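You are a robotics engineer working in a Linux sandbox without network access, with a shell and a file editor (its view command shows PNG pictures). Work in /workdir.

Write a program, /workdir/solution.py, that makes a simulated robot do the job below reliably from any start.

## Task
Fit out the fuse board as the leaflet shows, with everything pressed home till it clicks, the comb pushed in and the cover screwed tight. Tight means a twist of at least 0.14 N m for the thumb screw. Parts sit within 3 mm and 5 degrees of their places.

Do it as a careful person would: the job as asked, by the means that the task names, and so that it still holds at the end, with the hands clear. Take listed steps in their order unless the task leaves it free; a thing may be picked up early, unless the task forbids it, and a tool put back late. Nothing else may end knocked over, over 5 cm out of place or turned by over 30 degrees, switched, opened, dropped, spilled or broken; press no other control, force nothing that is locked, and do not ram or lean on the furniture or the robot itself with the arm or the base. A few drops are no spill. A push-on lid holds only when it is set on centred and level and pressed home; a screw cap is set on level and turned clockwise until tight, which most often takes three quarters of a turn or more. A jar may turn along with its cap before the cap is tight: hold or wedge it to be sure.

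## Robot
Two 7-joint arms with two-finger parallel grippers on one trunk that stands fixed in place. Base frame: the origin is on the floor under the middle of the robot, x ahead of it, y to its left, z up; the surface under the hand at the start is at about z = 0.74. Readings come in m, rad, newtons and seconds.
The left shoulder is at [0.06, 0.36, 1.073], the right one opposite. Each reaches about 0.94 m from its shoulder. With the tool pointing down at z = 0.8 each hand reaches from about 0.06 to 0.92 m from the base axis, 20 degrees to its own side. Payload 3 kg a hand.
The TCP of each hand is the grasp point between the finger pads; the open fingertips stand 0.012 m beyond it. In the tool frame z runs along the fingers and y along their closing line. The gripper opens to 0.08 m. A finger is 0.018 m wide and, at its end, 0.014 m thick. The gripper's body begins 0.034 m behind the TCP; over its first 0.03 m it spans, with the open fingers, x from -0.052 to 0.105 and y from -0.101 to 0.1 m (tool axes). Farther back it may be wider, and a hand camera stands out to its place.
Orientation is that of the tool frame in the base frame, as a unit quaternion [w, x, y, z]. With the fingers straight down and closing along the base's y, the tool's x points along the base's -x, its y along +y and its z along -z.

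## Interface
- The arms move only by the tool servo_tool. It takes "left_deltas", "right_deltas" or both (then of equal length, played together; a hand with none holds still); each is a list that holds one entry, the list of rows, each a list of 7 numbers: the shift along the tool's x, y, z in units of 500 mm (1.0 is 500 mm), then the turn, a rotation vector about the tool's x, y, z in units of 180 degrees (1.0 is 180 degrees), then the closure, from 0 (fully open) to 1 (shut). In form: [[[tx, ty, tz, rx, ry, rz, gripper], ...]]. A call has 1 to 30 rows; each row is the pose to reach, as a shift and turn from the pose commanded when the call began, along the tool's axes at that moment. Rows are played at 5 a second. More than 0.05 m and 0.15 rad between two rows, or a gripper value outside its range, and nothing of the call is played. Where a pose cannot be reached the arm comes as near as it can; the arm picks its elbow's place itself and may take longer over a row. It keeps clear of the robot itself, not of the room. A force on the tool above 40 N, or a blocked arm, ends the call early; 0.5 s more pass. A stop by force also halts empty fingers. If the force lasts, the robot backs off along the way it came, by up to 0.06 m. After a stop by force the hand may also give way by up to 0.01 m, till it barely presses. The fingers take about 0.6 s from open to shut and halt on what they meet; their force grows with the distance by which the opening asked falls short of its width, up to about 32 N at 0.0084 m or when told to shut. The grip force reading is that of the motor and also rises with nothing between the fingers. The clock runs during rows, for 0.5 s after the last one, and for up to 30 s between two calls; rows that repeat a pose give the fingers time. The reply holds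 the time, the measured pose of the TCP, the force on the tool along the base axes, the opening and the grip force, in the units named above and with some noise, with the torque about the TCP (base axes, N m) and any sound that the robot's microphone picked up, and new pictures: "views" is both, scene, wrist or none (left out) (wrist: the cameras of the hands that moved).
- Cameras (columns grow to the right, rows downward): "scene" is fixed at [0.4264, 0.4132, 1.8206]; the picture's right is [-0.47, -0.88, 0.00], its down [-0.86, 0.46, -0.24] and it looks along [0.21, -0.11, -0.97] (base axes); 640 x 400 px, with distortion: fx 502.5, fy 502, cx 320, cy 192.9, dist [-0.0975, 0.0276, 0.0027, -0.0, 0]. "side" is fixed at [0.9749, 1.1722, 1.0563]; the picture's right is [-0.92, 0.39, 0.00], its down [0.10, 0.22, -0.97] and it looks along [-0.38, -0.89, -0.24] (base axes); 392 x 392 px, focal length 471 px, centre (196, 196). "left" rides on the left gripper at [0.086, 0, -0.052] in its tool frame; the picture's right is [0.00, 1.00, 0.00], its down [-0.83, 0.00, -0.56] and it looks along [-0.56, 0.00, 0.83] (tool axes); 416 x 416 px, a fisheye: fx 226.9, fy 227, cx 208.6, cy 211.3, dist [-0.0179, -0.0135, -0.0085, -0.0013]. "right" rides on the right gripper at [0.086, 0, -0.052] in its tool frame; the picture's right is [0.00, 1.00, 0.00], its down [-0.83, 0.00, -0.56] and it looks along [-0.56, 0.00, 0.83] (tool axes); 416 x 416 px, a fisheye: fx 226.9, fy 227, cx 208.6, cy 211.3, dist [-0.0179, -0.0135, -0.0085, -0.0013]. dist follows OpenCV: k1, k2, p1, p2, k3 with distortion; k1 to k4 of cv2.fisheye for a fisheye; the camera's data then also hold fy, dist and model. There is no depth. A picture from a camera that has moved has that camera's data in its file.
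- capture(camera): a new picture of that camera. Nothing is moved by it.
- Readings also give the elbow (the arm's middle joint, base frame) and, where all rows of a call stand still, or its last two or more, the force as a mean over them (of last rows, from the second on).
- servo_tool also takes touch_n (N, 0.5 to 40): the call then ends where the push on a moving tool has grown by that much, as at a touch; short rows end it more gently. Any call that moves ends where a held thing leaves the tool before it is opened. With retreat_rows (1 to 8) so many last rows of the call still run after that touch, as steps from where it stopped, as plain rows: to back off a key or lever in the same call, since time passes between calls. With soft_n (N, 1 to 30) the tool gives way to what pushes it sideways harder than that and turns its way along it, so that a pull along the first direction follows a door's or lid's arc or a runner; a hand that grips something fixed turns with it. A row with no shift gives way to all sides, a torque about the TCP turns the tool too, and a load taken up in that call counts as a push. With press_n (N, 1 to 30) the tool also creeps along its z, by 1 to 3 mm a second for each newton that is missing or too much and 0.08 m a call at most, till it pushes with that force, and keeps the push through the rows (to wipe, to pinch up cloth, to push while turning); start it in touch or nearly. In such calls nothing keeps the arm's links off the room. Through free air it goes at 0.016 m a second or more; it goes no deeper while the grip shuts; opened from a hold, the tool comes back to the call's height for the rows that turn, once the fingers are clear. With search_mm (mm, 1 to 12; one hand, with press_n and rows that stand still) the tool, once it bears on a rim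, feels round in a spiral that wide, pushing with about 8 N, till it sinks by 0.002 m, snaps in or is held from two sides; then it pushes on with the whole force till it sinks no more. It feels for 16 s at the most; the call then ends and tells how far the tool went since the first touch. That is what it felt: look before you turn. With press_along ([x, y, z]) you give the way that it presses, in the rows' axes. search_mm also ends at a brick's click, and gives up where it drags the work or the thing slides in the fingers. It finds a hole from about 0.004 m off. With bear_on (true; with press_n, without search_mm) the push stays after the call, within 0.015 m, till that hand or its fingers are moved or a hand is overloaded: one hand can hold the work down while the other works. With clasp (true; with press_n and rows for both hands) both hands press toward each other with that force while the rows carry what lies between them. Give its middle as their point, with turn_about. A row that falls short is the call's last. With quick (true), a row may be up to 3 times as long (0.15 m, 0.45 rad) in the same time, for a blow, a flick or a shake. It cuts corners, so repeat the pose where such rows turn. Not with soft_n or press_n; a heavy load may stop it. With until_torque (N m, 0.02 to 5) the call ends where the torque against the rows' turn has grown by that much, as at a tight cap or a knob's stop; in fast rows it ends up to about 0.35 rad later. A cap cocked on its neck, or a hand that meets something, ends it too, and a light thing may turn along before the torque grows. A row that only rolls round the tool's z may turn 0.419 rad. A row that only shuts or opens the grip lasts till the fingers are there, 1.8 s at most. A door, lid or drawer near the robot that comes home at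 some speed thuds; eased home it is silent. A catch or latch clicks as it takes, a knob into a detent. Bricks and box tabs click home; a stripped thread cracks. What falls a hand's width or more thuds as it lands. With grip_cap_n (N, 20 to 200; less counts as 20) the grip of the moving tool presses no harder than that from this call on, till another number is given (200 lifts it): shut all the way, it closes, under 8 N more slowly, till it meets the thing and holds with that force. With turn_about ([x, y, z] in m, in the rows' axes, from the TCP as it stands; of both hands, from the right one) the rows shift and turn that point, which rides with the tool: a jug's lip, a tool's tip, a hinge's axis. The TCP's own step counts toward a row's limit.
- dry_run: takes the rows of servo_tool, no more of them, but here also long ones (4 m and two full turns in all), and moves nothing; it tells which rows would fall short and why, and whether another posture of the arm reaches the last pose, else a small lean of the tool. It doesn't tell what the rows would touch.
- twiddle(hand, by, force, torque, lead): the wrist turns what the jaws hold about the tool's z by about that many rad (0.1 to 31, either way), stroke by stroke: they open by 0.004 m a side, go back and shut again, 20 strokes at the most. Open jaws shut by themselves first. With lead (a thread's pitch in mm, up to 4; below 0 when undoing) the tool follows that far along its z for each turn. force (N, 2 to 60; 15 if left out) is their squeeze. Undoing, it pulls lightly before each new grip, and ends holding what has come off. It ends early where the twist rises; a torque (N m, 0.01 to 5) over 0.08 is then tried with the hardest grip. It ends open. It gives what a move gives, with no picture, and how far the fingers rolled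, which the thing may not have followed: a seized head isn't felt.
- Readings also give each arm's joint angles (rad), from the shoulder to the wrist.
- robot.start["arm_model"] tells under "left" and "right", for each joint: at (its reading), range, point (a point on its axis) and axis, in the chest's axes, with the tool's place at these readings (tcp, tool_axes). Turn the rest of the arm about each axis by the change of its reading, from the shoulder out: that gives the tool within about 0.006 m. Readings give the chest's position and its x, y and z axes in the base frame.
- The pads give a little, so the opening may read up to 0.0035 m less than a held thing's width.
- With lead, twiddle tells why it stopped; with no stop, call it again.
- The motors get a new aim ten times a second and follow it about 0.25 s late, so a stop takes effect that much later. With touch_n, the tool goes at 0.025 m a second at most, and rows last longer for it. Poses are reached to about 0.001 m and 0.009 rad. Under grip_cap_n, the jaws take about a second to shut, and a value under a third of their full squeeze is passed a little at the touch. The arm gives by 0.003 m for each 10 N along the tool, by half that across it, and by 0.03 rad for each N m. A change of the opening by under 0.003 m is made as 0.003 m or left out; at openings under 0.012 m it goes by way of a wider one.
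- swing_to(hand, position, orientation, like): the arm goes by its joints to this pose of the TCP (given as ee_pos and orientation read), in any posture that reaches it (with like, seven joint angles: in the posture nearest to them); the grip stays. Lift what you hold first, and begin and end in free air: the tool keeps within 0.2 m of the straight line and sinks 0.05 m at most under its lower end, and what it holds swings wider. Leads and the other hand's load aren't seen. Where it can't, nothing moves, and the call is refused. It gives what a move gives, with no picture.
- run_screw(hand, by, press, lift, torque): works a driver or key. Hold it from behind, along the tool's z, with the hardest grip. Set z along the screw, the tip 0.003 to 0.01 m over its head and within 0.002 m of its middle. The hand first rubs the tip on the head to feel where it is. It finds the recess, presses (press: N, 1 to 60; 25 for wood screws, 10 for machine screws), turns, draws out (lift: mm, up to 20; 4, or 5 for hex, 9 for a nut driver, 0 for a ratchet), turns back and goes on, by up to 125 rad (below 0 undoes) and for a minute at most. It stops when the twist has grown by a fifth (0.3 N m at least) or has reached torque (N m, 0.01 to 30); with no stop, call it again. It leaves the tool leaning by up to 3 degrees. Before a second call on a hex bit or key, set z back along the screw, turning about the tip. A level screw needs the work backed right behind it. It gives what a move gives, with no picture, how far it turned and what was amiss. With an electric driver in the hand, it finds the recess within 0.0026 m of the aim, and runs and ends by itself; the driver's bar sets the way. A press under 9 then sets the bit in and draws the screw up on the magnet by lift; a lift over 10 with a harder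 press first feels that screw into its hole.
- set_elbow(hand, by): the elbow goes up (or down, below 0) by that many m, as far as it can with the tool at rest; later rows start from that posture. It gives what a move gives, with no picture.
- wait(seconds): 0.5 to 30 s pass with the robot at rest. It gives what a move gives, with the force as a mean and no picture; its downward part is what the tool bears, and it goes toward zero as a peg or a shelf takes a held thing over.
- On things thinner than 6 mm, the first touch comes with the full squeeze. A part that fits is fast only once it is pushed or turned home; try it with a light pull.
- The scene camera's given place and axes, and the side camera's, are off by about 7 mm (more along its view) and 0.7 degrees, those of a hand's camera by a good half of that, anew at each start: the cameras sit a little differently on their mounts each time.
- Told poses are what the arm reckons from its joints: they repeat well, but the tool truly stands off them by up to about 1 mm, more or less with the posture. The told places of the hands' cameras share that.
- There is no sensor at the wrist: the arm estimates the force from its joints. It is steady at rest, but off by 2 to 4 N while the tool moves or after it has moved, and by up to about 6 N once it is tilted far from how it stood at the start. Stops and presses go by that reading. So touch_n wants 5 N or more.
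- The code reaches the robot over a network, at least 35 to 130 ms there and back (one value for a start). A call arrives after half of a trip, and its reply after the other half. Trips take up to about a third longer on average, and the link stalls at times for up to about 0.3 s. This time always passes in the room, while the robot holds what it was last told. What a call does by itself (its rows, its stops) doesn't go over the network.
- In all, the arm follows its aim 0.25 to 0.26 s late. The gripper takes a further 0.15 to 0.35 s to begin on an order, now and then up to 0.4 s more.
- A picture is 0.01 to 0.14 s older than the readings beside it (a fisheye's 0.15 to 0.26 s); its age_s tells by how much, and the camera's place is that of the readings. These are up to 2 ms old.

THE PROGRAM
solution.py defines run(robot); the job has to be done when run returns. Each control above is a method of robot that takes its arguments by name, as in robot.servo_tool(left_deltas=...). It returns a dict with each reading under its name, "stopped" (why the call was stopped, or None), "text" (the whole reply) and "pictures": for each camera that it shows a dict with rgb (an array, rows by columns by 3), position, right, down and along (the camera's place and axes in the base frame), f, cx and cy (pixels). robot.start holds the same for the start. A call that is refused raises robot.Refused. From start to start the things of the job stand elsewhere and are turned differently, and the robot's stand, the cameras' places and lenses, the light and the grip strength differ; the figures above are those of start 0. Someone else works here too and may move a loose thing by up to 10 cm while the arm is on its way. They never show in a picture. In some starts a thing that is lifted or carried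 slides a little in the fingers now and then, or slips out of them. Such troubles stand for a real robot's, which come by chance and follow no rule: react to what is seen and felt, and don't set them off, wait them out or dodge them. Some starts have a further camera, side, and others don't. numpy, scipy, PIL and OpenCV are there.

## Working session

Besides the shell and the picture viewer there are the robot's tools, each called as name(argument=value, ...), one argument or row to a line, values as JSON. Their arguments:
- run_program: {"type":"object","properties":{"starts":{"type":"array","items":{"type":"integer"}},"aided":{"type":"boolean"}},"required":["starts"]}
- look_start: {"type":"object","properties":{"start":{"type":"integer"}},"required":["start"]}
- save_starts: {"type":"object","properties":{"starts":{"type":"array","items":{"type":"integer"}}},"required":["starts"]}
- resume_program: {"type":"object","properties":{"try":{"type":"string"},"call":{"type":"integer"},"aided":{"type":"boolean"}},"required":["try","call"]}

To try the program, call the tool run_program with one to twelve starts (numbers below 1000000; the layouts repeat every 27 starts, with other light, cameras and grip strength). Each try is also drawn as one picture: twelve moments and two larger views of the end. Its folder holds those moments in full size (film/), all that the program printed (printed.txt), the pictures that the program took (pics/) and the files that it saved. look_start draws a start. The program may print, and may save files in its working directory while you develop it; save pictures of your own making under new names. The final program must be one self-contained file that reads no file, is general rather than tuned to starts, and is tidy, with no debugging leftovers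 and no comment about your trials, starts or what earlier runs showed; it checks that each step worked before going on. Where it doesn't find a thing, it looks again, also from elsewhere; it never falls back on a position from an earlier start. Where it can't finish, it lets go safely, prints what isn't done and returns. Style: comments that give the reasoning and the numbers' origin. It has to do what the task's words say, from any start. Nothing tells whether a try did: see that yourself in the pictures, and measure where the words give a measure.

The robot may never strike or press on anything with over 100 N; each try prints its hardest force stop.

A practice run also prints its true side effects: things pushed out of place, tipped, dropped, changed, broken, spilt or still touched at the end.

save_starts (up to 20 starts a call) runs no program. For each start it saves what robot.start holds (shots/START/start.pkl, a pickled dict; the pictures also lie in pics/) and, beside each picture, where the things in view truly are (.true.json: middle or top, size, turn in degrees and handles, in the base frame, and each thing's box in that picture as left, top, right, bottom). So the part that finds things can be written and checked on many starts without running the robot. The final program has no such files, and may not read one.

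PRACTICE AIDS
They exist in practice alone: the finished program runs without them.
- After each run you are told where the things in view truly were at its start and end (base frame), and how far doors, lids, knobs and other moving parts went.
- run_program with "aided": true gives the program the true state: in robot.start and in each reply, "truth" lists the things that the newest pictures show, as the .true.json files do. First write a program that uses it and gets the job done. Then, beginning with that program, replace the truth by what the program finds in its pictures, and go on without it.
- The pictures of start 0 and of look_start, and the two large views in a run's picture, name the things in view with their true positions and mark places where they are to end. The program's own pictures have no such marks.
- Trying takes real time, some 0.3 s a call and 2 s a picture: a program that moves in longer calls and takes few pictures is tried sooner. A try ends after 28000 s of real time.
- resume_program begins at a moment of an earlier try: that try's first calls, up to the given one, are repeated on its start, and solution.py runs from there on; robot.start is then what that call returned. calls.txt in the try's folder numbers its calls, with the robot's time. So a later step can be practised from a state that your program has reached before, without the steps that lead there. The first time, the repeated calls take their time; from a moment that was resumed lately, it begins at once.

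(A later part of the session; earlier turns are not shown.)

View /tmp/a.png

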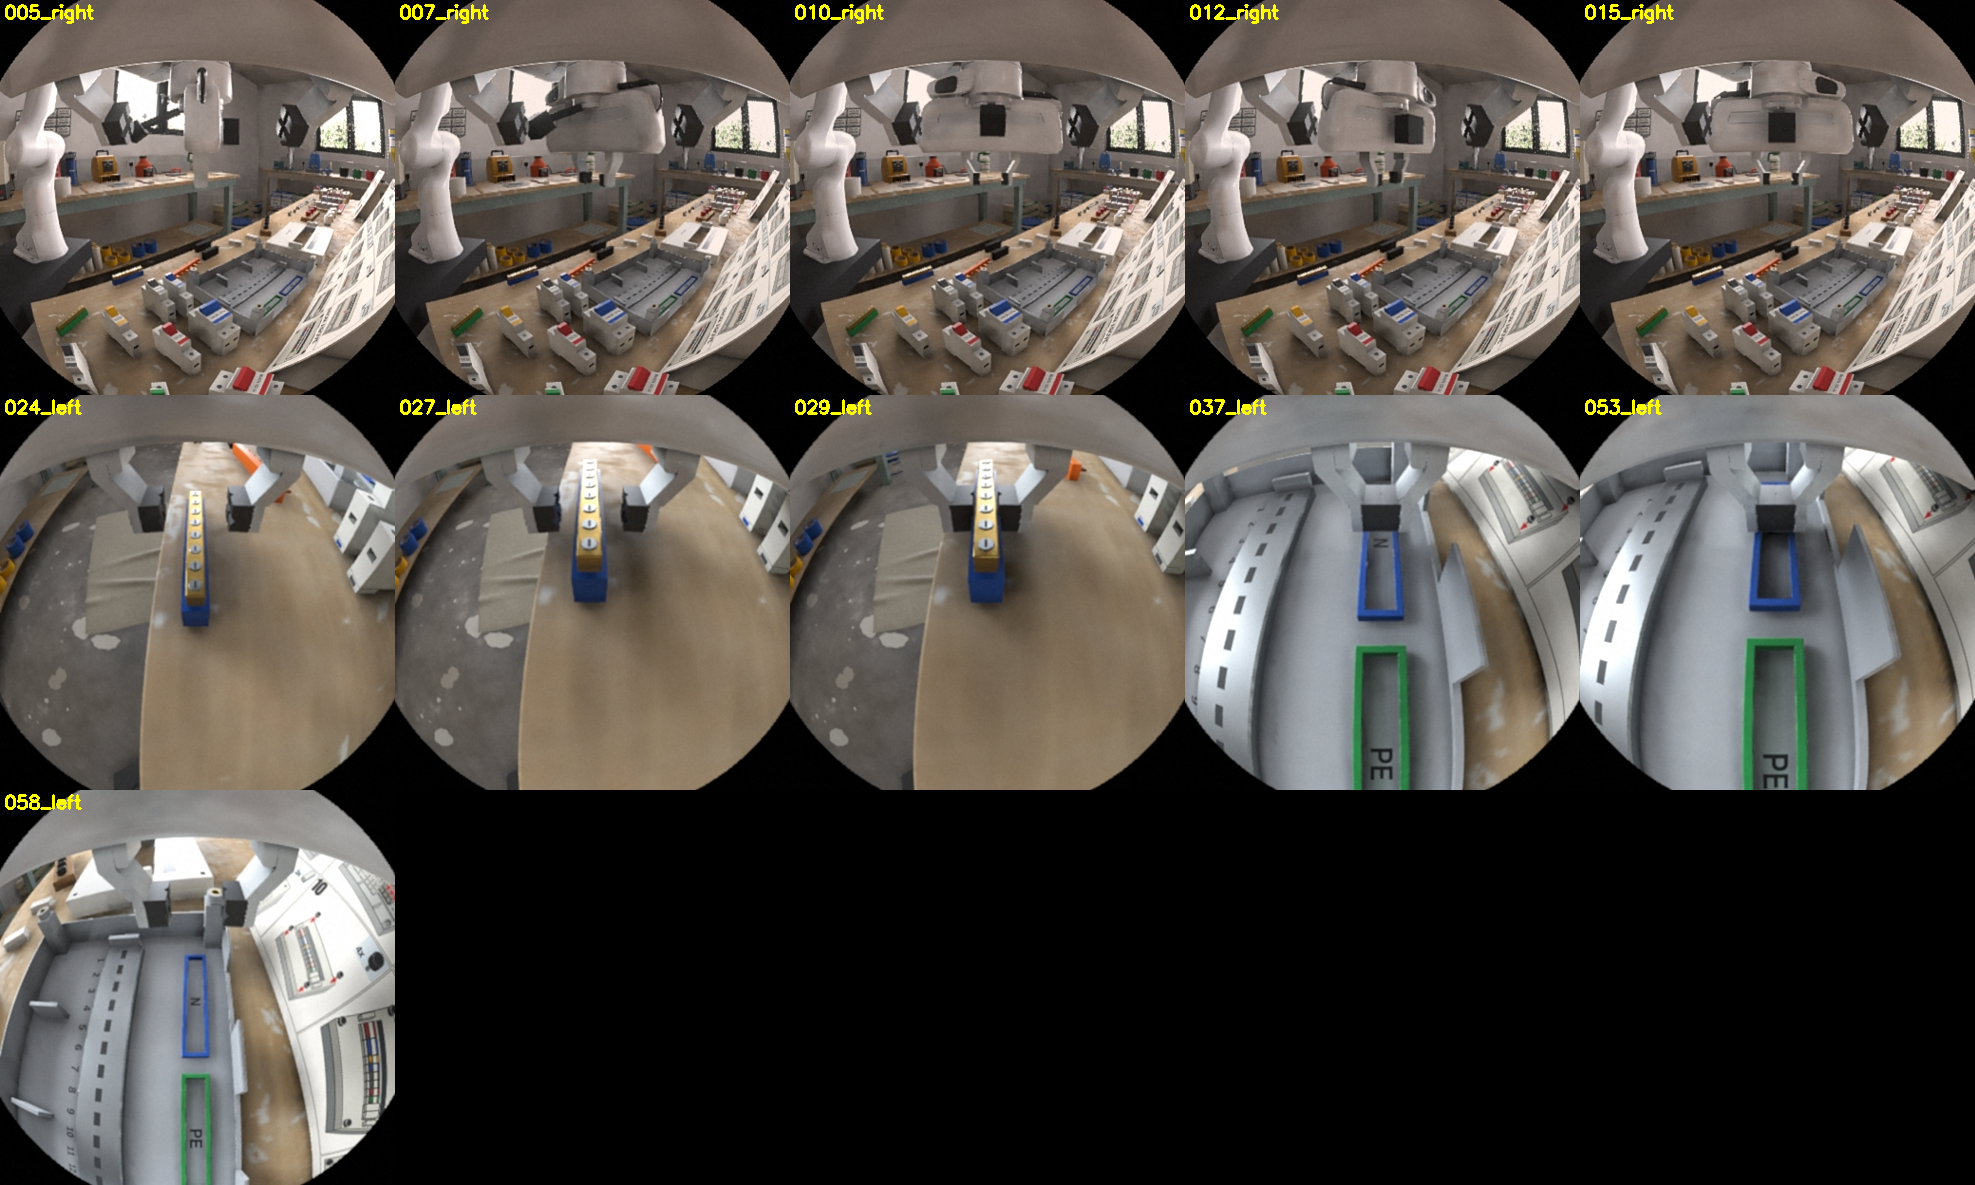

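```bash
cd /workdir; ls; ls src dev runs; cat src/10_geometry.py; cat src/20_shapes.py
```

```text
dev
pics
runs
shots
solution.py
src
start0
dev:
ba0.py
base0.py
cal0.npy
cam.py
e1.py
e2.py
f1.py
f2.py
f3.py
fitlib.py
hand1.py
leaf.py
leaf2.py
mont.py
o1.py
o2.py
show.py
tab.py

runs:
003_start3
004_start0
005_start0
006_start0
007_start0
008_start0

src:
10_geometry.py
20_shapes.py
import cv2
import numpy as np
from scipy.spatial.transform import Rotation

MM = 1e-3
DEG = np.pi / 180
UP = np.array([0.0, 0.0, 1.0])


# --------------------------------------------------------------------------------------
# Poses: 4 x 4 matrices, in metres.
# --------------------------------------------------------------------------------------

def pose(position=(0, 0, 0), turn=(0, 0, 0)):
    """A pose from a position and a rotation vector or matrix."""
    T = np.eye(4)
    T[:3, :3] = turn if np.ndim(turn) == 2 else Rotation.from_rotvec(turn).as_matrix()
    T[:3, 3] = position
    return T


def shift(x=0.0, y=0.0, z=0.0):
    return pose((x, y, z))


def spin(x=0.0, y=0.0, z=0.0):
    return pose(turn=(x, y, z))


def inverse(T):
    return pose(-T[:3, :3].T @ T[:3, 3], T[:3, :3].T)


def apply(T, points):
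    return np.asarray(points) @ T[:3, :3].T + T[:3, 3]


def turn_of(T):
    return Rotation.from_matrix(T[:3, :3]).as_rotvec()


def heading(T):
    return np.arctan2(T[1, 0], T[0, 0])


def wrap(angle):
    return (angle + np.pi) % (2 * np.pi) - np.pi


def apart(A, B):
    """Distance and angle between two poses."""
    D = inverse(A) @ B
    return np.linalg.norm(D[:3, 3]), np.linalg.norm(turn_of(D))


def unit(v):
    return v / (np.linalg.norm(v, axis=-1, keepdims=True) + 1e-12)


# --------------------------------------------------------------------------------------
# Shapes: unions of painted convex solids, given in millimetres.
# --------------------------------------------------------------------------------------

# Typical RGB values of each material in ordinary light. Only their ratios are used, so a
# camera's exposure and colour cast drop out.
PAINTS = {
    "wood": (150, 122, 90), "white": (200, 200, 198), "case": (120, 123, 133),
    "steel": (88, 92, 95), "black": (38, 38, 41), "grey": (80, 83, 90),
    "blue": (35, 75, 175), "green": (40, 135, 55), "red": (175, 35, 40),
    "yellow": (220, 165, 35), "orange": (220, 95, 22), "copper": (125, 52, 18),
    "brass": (105, 82, 35), "block": (140, 95, 55),
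}
PAINT = {name: i for i, name in enumerate(PAINTS)}
LOG_RGB = np.log(np.array(list(PAINTS.values())) + 10.0)
NOTHING, HIDDEN = -1, -2


def prism(outline, axis, low, high, paint, sharp=True):
    """A convex counter-clockwise outline drawn out along an axis (0, 1 or 2).

    The outline is in the two axes that follow that axis. Without `sharp`, the outline stands
    for a round one, whose lengthwise edges only count where they form the silhouette.
    """
    a = np.asarray(outline, float) * MM
    b = np.roll(a, -1, 0)
    order = np.argsort([(axis + 1) % 3, (axis + 2) % 3, axis])

    def lift(flat, level):
        return np.c_[flat, np.full(len(flat), level)][:, order]

    side = unit(np.c_[b[:, 1] - a[:, 1], a[:, 0] - b[:, 0]])
    normals = np.r_[lift(side, 0), [-np.eye(3)[axis], np.eye(3)[axis]]]
    offsets = np.r_[(side * a).sum(1), -low * MM, high * MM]
    starts = np.r_[lift(a, low * MM), lift(a, high * MM), lift(a, low * MM)]
    ends = np.r_[lift(b, low * MM), lift(b, high * MM), lift(a, high * MM)]
    if not sharp:
        starts, ends = starts[:-len(a)], ends[:-len(a)]
    return normals, offsets, starts, ends, PAINT[paint]


def block(xs, ys, zs, paint):
    (x0, x1), (y0, y1) = sorted(xs), sorted(ys)
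    return prism([(x0, y0), (x1, y0), (x1, y1), (x0, y1)], 2, zs[0], zs[1], paint)


def disc(x, y, radius, zs, paint, sides=12):
    turns = (np.arange(sides) + 0.5) * 2 * np.pi / sides
    outline = (x, y) + radius / np.cos(np.pi / sides) * np.c_[np.cos(turns), np.sin(turns)]
    return prism(outline, 2, zs[0], zs[1], paint, sharp=False)


def span(middle, width):
    return middle - width / 2, middle + width / 2


def inlay(level):
    """Heights of a thin solid that only repaints the face at this level."""
    return level - 0.5, level + 0.01


class Shape:
    """Convex solids with points along the edges of their union. Later solids repaint."""

    def __init__(self, solids, step=3.0):
        self.normals = np.concatenate([s[0] for s in solids])
        self.offsets = np.concatenate([s[1] for s in solids])
        self.first = np.cumsum([0] + [len(s[1]) for s in solids[:-1]])
        self.paints = np.array([s[4] for s in solids])
        starts = np.concatenate([s[2] for s in solids])
        ends = np.concatenate([s[3] for s in solids])
        self.corners = starts
        self.low, self.high = starts.min(0), starts.max(0)
        self.middle = (self.low + self.high) / 2
        self.radius = np.linalg.norm(self.high - self.middle)

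        lengths = np.linalg.norm(ends - starts, axis=1)
        counts = np.where(lengths < 0.8 * MM, 0, np.maximum(1, lengths // (step * MM))).astype(int)
        edge = np.repeat(np.arange(len(counts)), counts)
        share = np.concatenate([(np.arange(n) + 0.5) / n for n in counts if n])
        points = starts[edge] + (ends - starts)[edge] * share[:, None]
        along = unit(ends - starts)[edge]
        # A true edge has air beside it, and either a crease or a change of paint.
        u = unit(np.cross(along, (0.31, 0.57, 0.76)))
        v = np.cross(along, u)
        ring = np.array([self.paint_at(points + 0.15 * MM * (np.cos(t) * u + np.sin(t) * v))
                         for t in np.arange(12) * np.pi / 6])
        air = (ring == NOTHING).sum(0)
        mixed = ring.max(0) != np.where(ring == NOTHING, 99, ring).min(0)
        keep = np.flatnonzero((air > 0) & ((abs(air - 6) > 1) | mixed))
        self.sampling = edge[keep], share[keep]
        self.points, self.along = points[keep], along[keep]

    def paint_at(self, points, margin=0.0):
        """The paint at each point (in the shape's frame), NOTHING in the air."""
        outside = points @ self.normals.T - self.offsets
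        inside = np.maximum.reduceat(outside, self.first, axis=1) <= margin
        last = inside.shape[1] - 1 - inside[:, ::-1].argmax(1)
        return np.where(inside.any(1), self.paints[last], NOTHING)

    def cast(self, origin, rays):
        """Depth and paint of the first solid that each ray meets (in the shape's frame)."""
        slope = (rays @ self.normals.T).astype(np.float32)
        slope[slope == 0] = 1e-12
        reach = (self.offsets - origin @ self.normals.T).astype(np.float32) / slope
        enter = np.maximum.reduceat(np.where(slope < 0, reach, -np.inf), self.first, axis=1)
        leave = np.minimum.reduceat(np.where(slope > 0, reach, np.inf), self.first, axis=1)
        enter[(enter > leave) | (enter < 0)] = np.inf
        depth = enter.min(1)
        return depth, np.where(np.isfinite(depth), self.paints[enter.argmin(1)], NOTHING)


def cast(things, origin, rays):
    """Depth, paint and index of the nearest of several (shape, pose) along each ray."""
    depth = np.full(len(rays), np.inf)
    paint = np.full(len(rays), NOTHING)
    owner = np.full(len(rays), -1)
    for i, (shape, T) in enumerate(things):
        start, local = apply(inverse(T), origin), rays @ T[:3, :3]
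        to_middle = shape.middle - start
        near = np.flatnonzero(to_middle @ to_middle - (local @ to_middle) ** 2 < shape.radius ** 2)
        if len(near):
            d, p = shape.cast(start, local[near])
            wins = d < depth[near]
            near = near[wins]
            depth[near], paint[near], owner[near] = d[wins], p[wins], i
    return depth, paint, owner
```

```bash
cd /workdir; cat dev/hand1.py; cat dev/e2.py; cat dev/fitlib.py; cat dev/f1.py dev/f2.py dev/f3.py; cat dev/cam.py dev/show.py
```

```text
np.set_printoptions(precision=4,suppress=True,linewidth=200)
def quat_mat(q): return Rotation.from_quat([q[1],q[2],q[3],q[0]]).as_matrix()
DOWN=spin(y=np.pi)
class Hand:
    def __init__(s,robot,side):
        s.robot=robot; s.side=side; s.take(robot.start); s.cmd=s.T.copy(); s.grip=0.0; s.frame=np.eye(4)
    def take(s,r):
        s.r=r; s.T=pose(r[s.side+'_ee_pos'],quat_mat(r[s.side+'_orientation']))
        s.f=np.array(r[s.side+'_force']); s.tq=np.array(r[s.side+'_ft_torque']); s.q=np.array(r[s.side+'_joint angles']); s.open=r[s.side+'_opening']
    def log(s,tag=''):
        r=s.r; F=s.frame; M=inverse(F)@s.T
        extra={k:v for k,v in r.items() if not(k.startswith(('left_','right_','chest','left j','right j')) or k in('text','clock','truth','pictures','stopped'))}
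        print(f"{tag} {s.side[0]} t{r['clock']:.1f} p",np.round(M[:3,3]*1e3,1),'err',np.round(F[:3,:3].T@(s.T[:3,3]-s.cmd[:3,3])*1e3,1),np.round(F[:3,:3].T@turn_of(s.T@inverse(s.cmd))*1e3,0),'f',np.round(F[:3,:3].T@s.f,1),'tq',np.round(F[:3,:3].T@s.tq,2),'o',s.open,r[s.side+'_finger_force'],r['stopped'] or '',extra or '')
    def go(s,T=None,opening=None,step=0.04,hold=0,tag='',n=None,**kw):
        T=s.cmd if T is None else T
        if opening is not None: s.grip=1-opening/0.08
        while True:
            D=inverse(s.cmd)@T; d=D[:3,3]; w=turn_of(D)
            m=n or max(1,int(np.ceil(max(np.linalg.norm(d)/step,np.linalg.norm(w)/0.14))))
            rows=[[*map(float,d*k/m/0.5),*map(float,w*k/m/np.pi),float(s.grip)] for k in range(1,m+1)]
            rows+=[rows[-1]]*hold
            r=s.robot.servo_tool(**{s.side+'_deltas':[rows[:30]]},**kw); s.take(r)
            l=np.array(rows[:30][-1]); s.cmd=s.cmd@pose(l[:3]*.5,l[3:6]*np.pi)
            s.log(tag)
            if r['stopped'] or 'press_n' in kw or 'soft_n' in kw or apart(s.cmd,s.T)[0]>0.008: s.cmd=s.T.copy(); break
            if len(rows)<=30: break
        return r
    def exact(s,T,**kw):
        s.go(T,hold=1,**kw)
        for k in range(3):
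            d,a=apart(s.T,T)
            if d<0.0003 and a<0.003: break
            s.go(T@inverse(s.T)@s.cmd,hold=1,tag='  fix')
        M=inverse(s.frame); print('   left over',np.round((apply(M,s.T[:3,3])-apply(M,T[:3,3]))*1e3,2),round(apart(s.T,T)[1],4))
    def pic(s): return s.robot.capture(camera=s.side)
    def over(s,T,z=0.90,**kw):
        up=lambda X:pose([X[0,3],X[1,3],max(z,X[2,3])],X[:3,:3])
        s.go(up(s.cmd)); s.go(up(T),**kw)
def at(x,y,yaw): return pose((x,y,.7402),(0,0,yaw*DEG))
def tool(x,y,z,yaw): return pose((x*MM,y*MM,z*MM),(0,0,yaw*DEG))@DOWN
def truth(r,*names):
    for t in r.get('truth',[]):
        if not names or any(n in t['name'] for n in names):
            print('    TRUE',t['name'],np.round(apply(inverse(BOX),t['centre'])*1e3,1),t['yaw'],'tilt',t['tilt'],t['foot_top_z'])
BOX=at(.6818,.2437,-140.28)
def run(robot):
    L=Hand(robot,'left'); R=Hand(robot,'right')
    # hand shape, seen by the right camera
    L.go(pose((.55,.15,1.0),(0,0,0))@DOWN,opening=0.03)
    R.go(pose((.5,-.3,1.05),(0,0,np.pi/2))@DOWN)
    R.go(pose((.55,-.05,1.05),(0,0,np.pi/2))@spin(y=-45*DEG)@DOWN,hold=2); R.pic()
    for a in (45,90,-45,-90):
        L.go(pose((.55,.15,1.0),(0,0,a*DEG))@DOWN,hold=2); R.pic()
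    R.go(pose((.4,-.4,1.05),(0,0,0))@DOWN)
    L.frame=bar=at(.3796,.2691,-134.13)
    L.over(bar@tool(0,0,17,180),opening=0.03)
    L.exact(bar@tool(0,0,40,180)); L.pic()
    L.exact(bar@tool(0,0,17,180)); L.pic()
    L.go(opening=0,hold=4,tag='grip'); L.pic()
    L.frame=BOX
    L.over(BOX@tool(-52,66,60,180),z=.86)
    L.exact(BOX@tool(-52,66,30,180)); truth(L.pic(),'neutral')
    for k in range(12):
        r=L.go(shift(z=-.0015)@L.cmd,hold=2,tag='down')
        if L.f[2]>25: break
    print(r['text'])
    truth(L.pic(),'neutral','box')
    L.go(shift(z=.006)@L.cmd,hold=2)
    L.go(opening=.025,hold=3)
    L.go(shift(z=.08)@L.cmd,hold=2); truth(L.pic(),'neutral','box')
import sys,glob,json
for _f in ('10_geometry','20_shapes'): exec(open(f'/workdir/src/{_f}.py').read())
sys.path.insert(0,'/workdir/dev')
from mont import mont
import cam as camlib
class View:
    def __init__(s,c):
        s.c=c; s.rgb=c['bgr'][...,::-1].astype(np.float32)
        u,_,v=np.linalg.svd(np.array([c['right'],c['down'],c['along']]).T); s.T=pose(c['position'],u@v)
        s.c0=dict(c,position=np.zeros(3),right=np.eye(3)[0],down=np.eye(3)[1],along=np.eye(3)[2])
        yy,xx=np.mgrid[:416,:416]
        s.mask=(np.hypot(xx-208,yy-211)<205)&(yy<345-0.0011*(xx-208)**2)&~((yy>258)&((abs(xx-105)<45)|(abs(xx-320)<45)))&~((yy>290)&(abs(xx-210)>90))&(xx>4)&(xx<411)&(yy>4)
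    def pix(s,P): return camlib.project(s.c0,P)
    def rays(s,uv): return camlib.ray(s.c0,uv)
def measure(view,shape,T,Tc,reach,others=()):
    M=inverse(Tc)@T; P=apply(M,shape.points); uv=view.pix(P)
    t=view.pix(P+shape.along@M[:3,:3].T*1e-4)-uv; tl=np.linalg.norm(t,axis=1)
    d=np.linalg.norm(P,axis=1)
    ij=np.clip(np.round(uv).astype(int),0,415)
    idx=np.flatnonzero(view.mask[ij[:,1],ij[:,0]]&(P[:,2]>0)&(tl>0.3*227*1e-4/d))
    uv,t,d,P=uv[idx],unit(t[idx]),d[idx],P[idx]; n=t[:,::-1]*(1,-1)
    things=[(shape,M)]+[(s,inverse(Tc)@X) for s,X in others]
    k=len(idx)
    dep,pa,ow=cast(things,np.zeros(3),np.r_[unit(P),view.rays(uv-n*0.7),view.rays(uv+n*0.7)])
    ok=dep[:k]>d-0.5e-3
    pa=np.where(pa==NOTHING,0,pa); a,b=pa[k:2*k],pa[2*k:]
    idx,uv,t,n,a,b=[x[ok] for x in (idx,uv,t,n,a,b)]
    if not len(idx): return None
    s=np.arange(-reach-1,reach+1.01,0.5)
    g=(uv[:,None,None]+s[None,:,None,None]*n[:,None,None]+np.array([-1.2,0,1.2])[None,None,:,None]*t[:,None,None]).astype(np.float32)
    pr=cv2.remap(view.rgb,g.reshape(len(idx),-1,2),None,cv2.INTER_CUBIC).reshape(len(idx),len(s),3,3).mean(2)
    gr=(pr[:,2:]-pr[:,:-2])/(pr.mean(1,keepdims=True)+10); s=s[1:-1]
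    e=LOG_RGB[b]-LOG_RGB[a]; lum=e.mean(1,keepdims=True); e=e-lum+np.sign(lum)*np.maximum(abs(lum)-0.3,0)*0.8
    signed=np.linalg.norm(e,axis=1)>0.12
    r=np.where(signed[:,None],np.einsum('nsc,nc->ns',gr,unit(e)),np.linalg.norm(gr,axis=2))
    pk=(r[:,1:-1]>=r[:,:-2])&(r[:,1:-1]>r[:,2:])
    j=(np.where(pk,r[:,1:-1],0)*np.exp(-(s[1:-1]/reach)**2)).argmax(1)+1; ar=np.arange(len(idx))
    r0,r1,r2=r[ar,j-1],r[ar,j],r[ar,j+1]
    off=s[j]+0.25*np.clip((r2-r0)/(2*r1-r0-r2+1e-9),-1,1)
    w=np.clip((r1-0.025)/0.12,0,1)*pk[ar,j-1]*np.where(signed,1,0.6)
    return idx,uv+n*off[:,None],n,w
def pts_like(solids,shape):
    st=np.concatenate([s[2] for s in solids]);en=np.concatenate([s[3] for s in solids]);e,sh=shape.sampling
    return st[e]+(en-st)[e]*sh[:,None]
def fitshape(fn,prm,free,views,T,dof=(0,1,5),reaches=(4,3,2,2,1.5,1.5),step=2.0,pv=(3e-4,1.5e-3),others=(),sig=2.0):
    """fits shape parameters, the pose and a small offset of each view"""
    prm=dict(prm);p0=dict(prm);cams=[v.T.copy() for v in views];vx=np.zeros((len(views),6))
    for it,reach in enumerate(reaches):
        shape=Shape(fn(**prm),step)
        dP=[(pts_like(fn(**{**prm,k:prm[k]+0.01}),shape)-shape.points)/0.01 for k in free] if it>=1 else [shape.points*0 for k in free]
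        ng=len(free)+len(dof);N=ng+6*len(views);H=np.zeros((N,N));g=np.zeros(N);rr=[]
        for i,v in enumerate(views):
            Tc=v.T@pose(vx[i,:3],vx[i,3:]);cams[i]=Tc
            m=measure(v,shape,T,Tc,reach,others)
            if m is None: continue
            idx,obs,n,w=m;P=shape.points[idx]
            f=lambda P,T,Tc:((v.pix(apply(inverse(Tc)@T,P))-obs)*n).sum(1)
            r=f(P,T,Tc);J=np.zeros((len(r),N))
            for k in range(len(free)): J[:,k]=(f(P+dP[k][idx]*.01,T,Tc)-r)/.01
            E=np.eye(6)*1e-5
            for k,d in enumerate(dof): J[:,len(free)+k]=(f(P,T@pose(E[d,:3],E[d,3:]),Tc)-r)/1e-5
            for d in range(6): J[:,ng+6*i+d]=(f(P,T,Tc@pose(E[d,:3],E[d,3:]))-r)/1e-5
            w=w/(1+(r/(reach*.3))**2)/0.8**2
            H+=J.T@(J*w[:,None]);g+=J.T@(w*r);rr.append(r[w>.2])
        for k,nm in enumerate(free): H[k,k]+=1/sig**2;g[k]+=(prm[nm]-p0[nm])/sig**2
        pw=np.tile(np.repeat(1/np.array(pv)**2,3),len(views));H[ng:,ng:]+=np.diag(pw);g[ng:]+=pw*vx.ravel()
        x=-np.linalg.solve(H,g)
        for k,nm in enumerate(free): prm[nm]+=x[k]
        d=np.zeros(6);d[list(dof)]=x[len(free):ng];T=T@pose(d[:3],d[3:]);vx+=x[ng:].reshape(-1,6)
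    sd=np.sqrt(np.diag(np.linalg.inv(H)))
    print(', '.join(f'{k}={prm[k]:.2f}({sd[i]:.2f})' for i,k in enumerate(free)))
    print('pose',np.round(T[:3,3],4),round(heading(T)/DEG,2),'rms',np.concatenate(rr).std().round(3),'view offs',np.round(abs(vx).mean(0)*1e3,2))
    return prm,T,cams
def overlay(view,shape,T,Tc,size=600,pad=1.15,others=()):
    M=inverse(Tc)@T;uv=view.pix(apply(M,shape.corners));c=(uv.min(0)+uv.max(0))/2;h=min(max(np.ptp(uv,axis=0))/2*pad,208)
    k=size/2/h;A=np.array([[-k,0,size/2+k*c[0]],[0,-k,size/2+k*c[1]]])
    im=cv2.warpAffine(view.c['bgr'],A,(size,size),flags=cv2.INTER_CUBIC)
    m=measure(view,shape,T,Tc,2,others)
    if m is not None:
        for p,w in zip(view.pix(apply(M,shape.points[m[0]])),m[3]):
            q=A@[*p,1];cv2.circle(im,(int(q[0]*8),int(q[1]*8)),8,(0,255,0) if w>.2 else (255,0,255),-1,cv2.LINE_AA,3)
    return im
def V(run,*ns): return [View(camlib.L0(run,n)) for n in ns]
exec(open('dev/fitlib.py').read())
def box(X=130,Y=95,wall=3,floor=4,H=33,n0=22,n1=78,nz=8,px=118,py=83,pw=15,pz=52,pr=6.5,ptop=62,hr=3.5,sx=52,sy=66,sl=93,sw=20,st=3,sz=8,ry=17.5,rz=11.5,pitch=18,slw=9,slh=4,ex0=108,ex1=112,ey=17,ez=24,r0=-37,r1=53,rw=3,ry0=-78,ry1=-43,ribz=21):
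    S=[block((-X,X),(-Y,Y),(0,floor),'case'),block((-X,X),(-Y,-Y+wall),(0,H),'case'),block((-X,X),(Y-wall,Y),(0,nz),'case'),block((-n0,n0),(Y-wall,Y),(0,H),'case')]
    for s in(-1,1):
        S+=[block((s*X,s*(X-wall)),(-Y,Y),(0,H),'case'),block((s*n1,s*X),(Y-wall,Y),(0,H),'case'),block((s*ex0,s*ex1),(-ey,ey),(0.1,ez),'case')]
        for t in(-1,1):
            S+=[block(span(s*px,pw),span(t*py,pw),(.1,pz),'case'),disc(s*px,t*py,pr,(1,ptop),'case'),disc(s*px,t*py,hr,inlay(ptop),'black',8)]
        c='blue' if s<0 else 'green'
        for t in(-1,1):
            S+=[block(span(s*sx,sl),(sy+t*sw/2,sy+t*(sw/2-st)),(1,sz),c),block((s*sx+t*sl/2,s*sx+t*(sl/2-st)),span(sy,sw),(1,sz),c)]
    S+=[block((-ex0,ex0),(-ry,ry),(1,rz),'steel')]
    S+=[block(span((k-5.5)*pitch,slw),span(0,slh),inlay(rz),'black') for k in range(12)]
    S+=[block(span(r,rw),(ry0,ry1),(1,ribz),'case') for r in(r0,r1)]
    return S
import inspect
def defaults(f): return {k:v.default for k,v in inspect.signature(f).parameters.items()}
if __name__=='__main__':
    views=V('006',4,6,8,11,13,15,18,20,22,25,27)+V('004',8,10,12,14)
    p=defaults(box)
    p,T,cams=fitshape(box,p,[k for k in p if k not in('X','Y')],views,pose((.682,.244,.74),(0,0,-140.2*DEG)),dof=(0,1,2,5),reaches=(3,3,3,2,2,2,1.5,1.5),step=3)
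    sh=Shape(box(**p),3)
    mont([overlay(views[i],sh,T,cams[i],950,1.02) for i in (4,6,12,14)],2,'/tmp/a.png')
from f1 import *
def comb(L=124,y0=-10,y1=-2,H=16,ty=10,tw=3,tz0=7,tz1=10,pitch=17.8):
    return [block(span(0,L),(y0,y1),(0,H),'orange')]+[block(span(k*pitch,tw),(y0+1,ty),(tz0,tz1),'copper') for k in range(-3,4)]
def plate(L=64,W=11,H=26,gl=55,gw=4):
    return [block(span(0,gl),span(0,gw+1),(0,H),'black')]+[block(span(0,L),(s*gw/2,s*W/2),(0,H),'black') for s in(-1,1)]
def plug(W=17.4,L=44,H=17,fl=52,f0=5,f1=7,bl=44,bw=17):
    return [block(span(0,W),span(0,L),(f0+.1,H),'white'),block(span(0,W),span(0,fl),(f0,f1),'white'),block(span(0,bw),span(0,bl),(0,f0+.1),'white')]
def bar(L=85,W=12,h=14,l2=82,w2=8,H=22):
    return [block(span(0,L),span(0,W),(0,h),'blue'),block(span(0,l2),span(0,w2),(1,H),'brass')]
def cover(X=130,Y=95,H=32,wx=107.5,wy0=-23,wy1=23,t=3,hx0=114,hx1=124,hy=22,hz=47,px=118,py=83,hr=3,sx=106,s0=34,s1=50):
    S=[block((-X,X),(-Y,wy0),(H-t,H),'white'),block((-X,X),(wy1,Y),(H-t,H),'white')]
    for s in(-1,1):
        S+=[block((s*wx,s*X),(-Y,Y),(H-t,H),'white'),block((s*X,s*(X-3)),(-Y,Y),(0,H),'white'),block((-X,X),(s*Y,s*(Y-3)),(0,H),'white'),block((s*hx0,s*hx1),(-hy,hy),(H,hz),'white')]
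        S+=[disc(s*px,u*py,hr,inlay(H),'black',8) for u in(-1,1)]
    return S+[block((-sx,sx),(s0,s1),inlay(H),'black')]
def rack(L=170,W=40,H=20,pitch=42,r=9.5,k0=22,k1=35):
    return [block(span(0,L),span(0,W),(0,H),'block')]+[disc((k-1.5)*pitch,0,r,(k0,k1),'black') for k in range(4)]
if __name__=='__main__':
    ims=[]
    for fn,views,T,fixed in [(comb,V('006',33,38,43,48,53,18,141),(.517,.317,-125),('y0',)),(plate,V('006',58,64,69,74,79),(.584,.407,-134),()),(plug,V('006',84,89,94,99,104),(.67,.487,-116),()),(bar,V('006',132,137,141,146,151),(.379,.27,-134),()),(cover,V('006',154,156,158,160,113,118,122,11),(.914,.468,-132),('X','Y'))]:
        p=defaults(fn);print(fn.__name__)
        p,T,cams=fitshape(fn,p,[k for k in p if k not in fixed],views,pose((T[0],T[1],.7402),(0,0,T[2]*DEG)),reaches=(4,4,4,3,3,2,2,2,1.5,1.5),step=1.5 if fn!=cover else 3)
        sh=Shape(fn(**p),2);ims+=[overlay(views[i],sh,T,cams[i],390) for i in range(5)]
    mont(ims,5,'/tmp/a.png')
    c=camlib.L0('006',113);c2=camlib.L0('006',118)
    for a,b in [((476-395,298),(889-790,267)),((604-395,152),(1007-790,186))]:
        print(camlib.tri([(c,415-np.array(a)/.95),(c2,415-np.array(b)/.95)]))
from f2 import *
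def mk(col,n):
  def brk(W=17.8*n-0.4,L=82,h=50,nl=44,H=68,sw=36,sd=4,t0=-15,t1=0,t2=-10,t3=-16,tz=76,tw=17.8*n-3,s0=15,s1=21,stw=17.8*n-1.5,hy=32,hr=3,oz0=24,oz1=30,ow=9):
    S=[block(span(0,W),span(0,L),(sd,h),'white'),block(span(0,W),span(0,nl),(h,H),'white')]
    S+=[block(span(0,W),(s*sw/2,s*L/2),(0,sd),'white') for s in(-1,1)]
    S+=[prism([(t0,H),(t1,H),(t2,tz),(t3,tz)],0,-tw/2,tw/2,col),block(span(0,stw),(s0,s1),inlay(H),col)]
    for k in range(n):
        x=(k-(n-1)/2)*17.8
        for s in(-1,1): S+=[disc(x,s*hy,hr,inlay(h),'grey',8),block(span(x,ow),(s*(L/2-.5),s*(L/2+.01)),(oz0,oz1),'grey')]
    return S
  return brk
if __name__=='__main__':
    ims=[]
    for fn,views,T,fixed in [(mk('red',2),V('007',4,6,9,11,19),(.603,-.042,-117),()),(mk('green',1),V('007',14,16,19,21,4),(.51,-.071,-169),()),(mk('yellow',1),V('007',24,26,29,31,41),(.425,.068,-129),()),(rack,V('006',109,113,118,122,127),(.8215,.628,71),())]:
        p=defaults(fn);print(fn.__name__)
        p,T,cams=fitshape(fn,p,[k for k in p if k not in fixed],views,pose((T[0],T[1],.7402),(0,0,T[2]*DEG)),reaches=(6,6,4,4,4,3,3,2,2,2,1.5,1.5),step=1.5)
        sh=Shape(fn(**p),2);ims+=[overlay(views[i],sh,T,cams[i],390) for i in range(5)]
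    mont(ims,5,'/tmp/a.png')
import numpy as np,cv2,json
def project(c,P):
    P=np.asarray(P,float); d=P-np.array(c['position'])
    x=d@np.array(c['right']);y=d@np.array(c['down']);z=d@np.array(c['along'])
    if c.get('model')=='fisheye':
        r=np.hypot(x,y)+1e-12;t=np.arctan2(r,z);k=c['dist'];t2=t*t
        td=t*(1+t2*(k[0]+t2*(k[1]+t2*(k[2]+t2*k[3]))));u=x/r*td;v=y/r*td
    else:
        u=x/z;v=y/z
        if 'dist' in c:
            k1,k2,p1,p2,k3=c['dist'];r2=u*u+v*v;g=1+r2*(k1+r2*(k2+r2*k3))
            u,v=u*g+2*p1*u*v+p2*(r2+2*u*u),v*g+p1*(r2+2*v*v)+2*p2*u*v
    return np.stack([c['cx']+c['f']*u,c['cy']+c.get('fy',c['f'])*v],-1)
def ray(c,uv):
    uv=np.asarray(uv,float);u=(uv[...,0]-c['cx'])/c['f'];v=(uv[...,1]-c['cy'])/c.get('fy',c['f'])
    if c.get('model')=='fisheye':
        td=np.hypot(u,v)+1e-12;t=td.copy();k=c['dist']
        for _ in range(12):
            t2=t*t;t=td/(1+t2*(k[0]+t2*(k[1]+t2*(k[2]+t2*k[3]))))
        d=np.stack([u/td*np.sin(t),v/td*np.sin(t),np.cos(t)],-1)
    else:
        x,y=u,v
        if 'dist' in c:
            k1,k2,p1,p2,k3=c['dist']
            for _ in range(12):
                r2=x*x+y*y;g=1+r2*(k1+r2*(k2+r2*k3))
                x,y=(u-2*p1*x*y-p2*(r2+2*x*x))/g,(v-p1*(r2+2*y*y)-2*p2*x*y)/g
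        d=np.stack([x,y,np.ones_like(x)],-1);d/=np.linalg.norm(d,axis=-1,keepdims=True)
    return d@np.array([c['right'],c['down'],c['along']])
def onz(c,uv,z):
    d=ray(c,uv);p=np.array(c['position']);return p+d*((z-p[2])/d[...,2])[...,None]
def load(f):
    c=json.load(open(f+'.json'));c['bgr']=cv2.imread(f+'.png');return c
def plane(c,o,ex,ey,xr,yr,res):
    xs=np.arange(xr[0],xr[1],res);ys=np.arange(yr[1],yr[0],-res)
    P=np.array(o)+xs[None,:,None]*np.array(ex)+ys[:,None,None]*np.array(ey)
    uv=project(c,P).astype(np.float32)
    return cv2.remap(c['bgr'],uv[...,0],uv[...,1],cv2.INTER_CUBIC)
def tri(obs):
    A=np.zeros((3,3));b=np.zeros(3)
    for c,uv in obs:
        d=ray(c,uv);M=np.eye(3)-np.outer(d,d);A+=M;b+=M@np.array(c['position'])
    return np.linalg.solve(A,b)
from scipy.spatial.transform import Rotation as Rot
def fix(c,x):
    u,s,v=np.linalg.svd(np.array([c['right'],c['down'],c['along']]).T);R=u@v
    c=dict(c);c['position']=np.array(c['position'])+R@x[:3];R=R@Rot.from_rotvec(x[3:]).as_matrix()
    c['right'],c['down'],c['along']=R.T;return c
def L0(run,n): 
    import glob
    return fix(load(glob.glob(f'runs/{run}_*')[0]+f'/pics/{n:03d}_left'),np.load('dev/cal0.npy'))
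def Rz(a): return Rot.from_rotvec([0,0,a]).as_matrix()
def grid(im,xr,yr,res,step):
    im=im.copy()
    for x in np.arange(np.ceil(xr[0]/step)*step,xr[1],step):
        u=int(round((x-xr[0])/res)); ov=im.copy(); cv2.line(ov,(u,0),(u,im.shape[0]),(0,255,255),1); im=cv2.addWeighted(ov,.3,im,.7,0); cv2.putText(im,'%d'%round(x*1e3),(u-10,12),0,.4,(0,0,255),1)
    for y in np.arange(np.ceil(yr[0]/step)*step,yr[1],step):
        v=int(round((yr[1]-y)/res)); ov=im.copy(); cv2.line(ov,(0,v),(im.shape[1],v),(0,255,255),1); im=cv2.addWeighted(ov,.3,im,.7,0); cv2.putText(im,'%d'%round(y*1e3),(0,v+4),0,.4,(0,0,255),1)
    return im
import sys,glob; sys.path.insert(0,'dev')
from mont import *
# show.py run cam first last cols scale [crop]
run,cam,a,b,cols,sc=sys.argv[1],sys.argv[2],int(sys.argv[3]),int(sys.argv[4]),int(sys.argv[5]),float(sys.argv[6])
crop=[int(v) for v in sys.argv[7].split(',')] if len(sys.argv)>7 else None
d=glob.glob(f'runs/{run}_*')[0]
f=sorted(glob.glob(f'{d}/pics/*_{cam}.png'),key=lambda x:int(x.split('/')[-1].split('_')[0]))[a:b]
ims=[]
for x in f:
    im=cv2.imread(x)
    if cam in('left','right'): im=im[::-1,::-1]
    if crop: im=im[crop[1]:crop[3],crop[0]:crop[2]]
    ims.append(cv2.resize(im,None,fx=sc,fy=sc,interpolation=cv2.INTER_CUBIC))
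mont(ims,cols,'/tmp/a.png',[x.split('/')[-1][:-4] for x in f])
```

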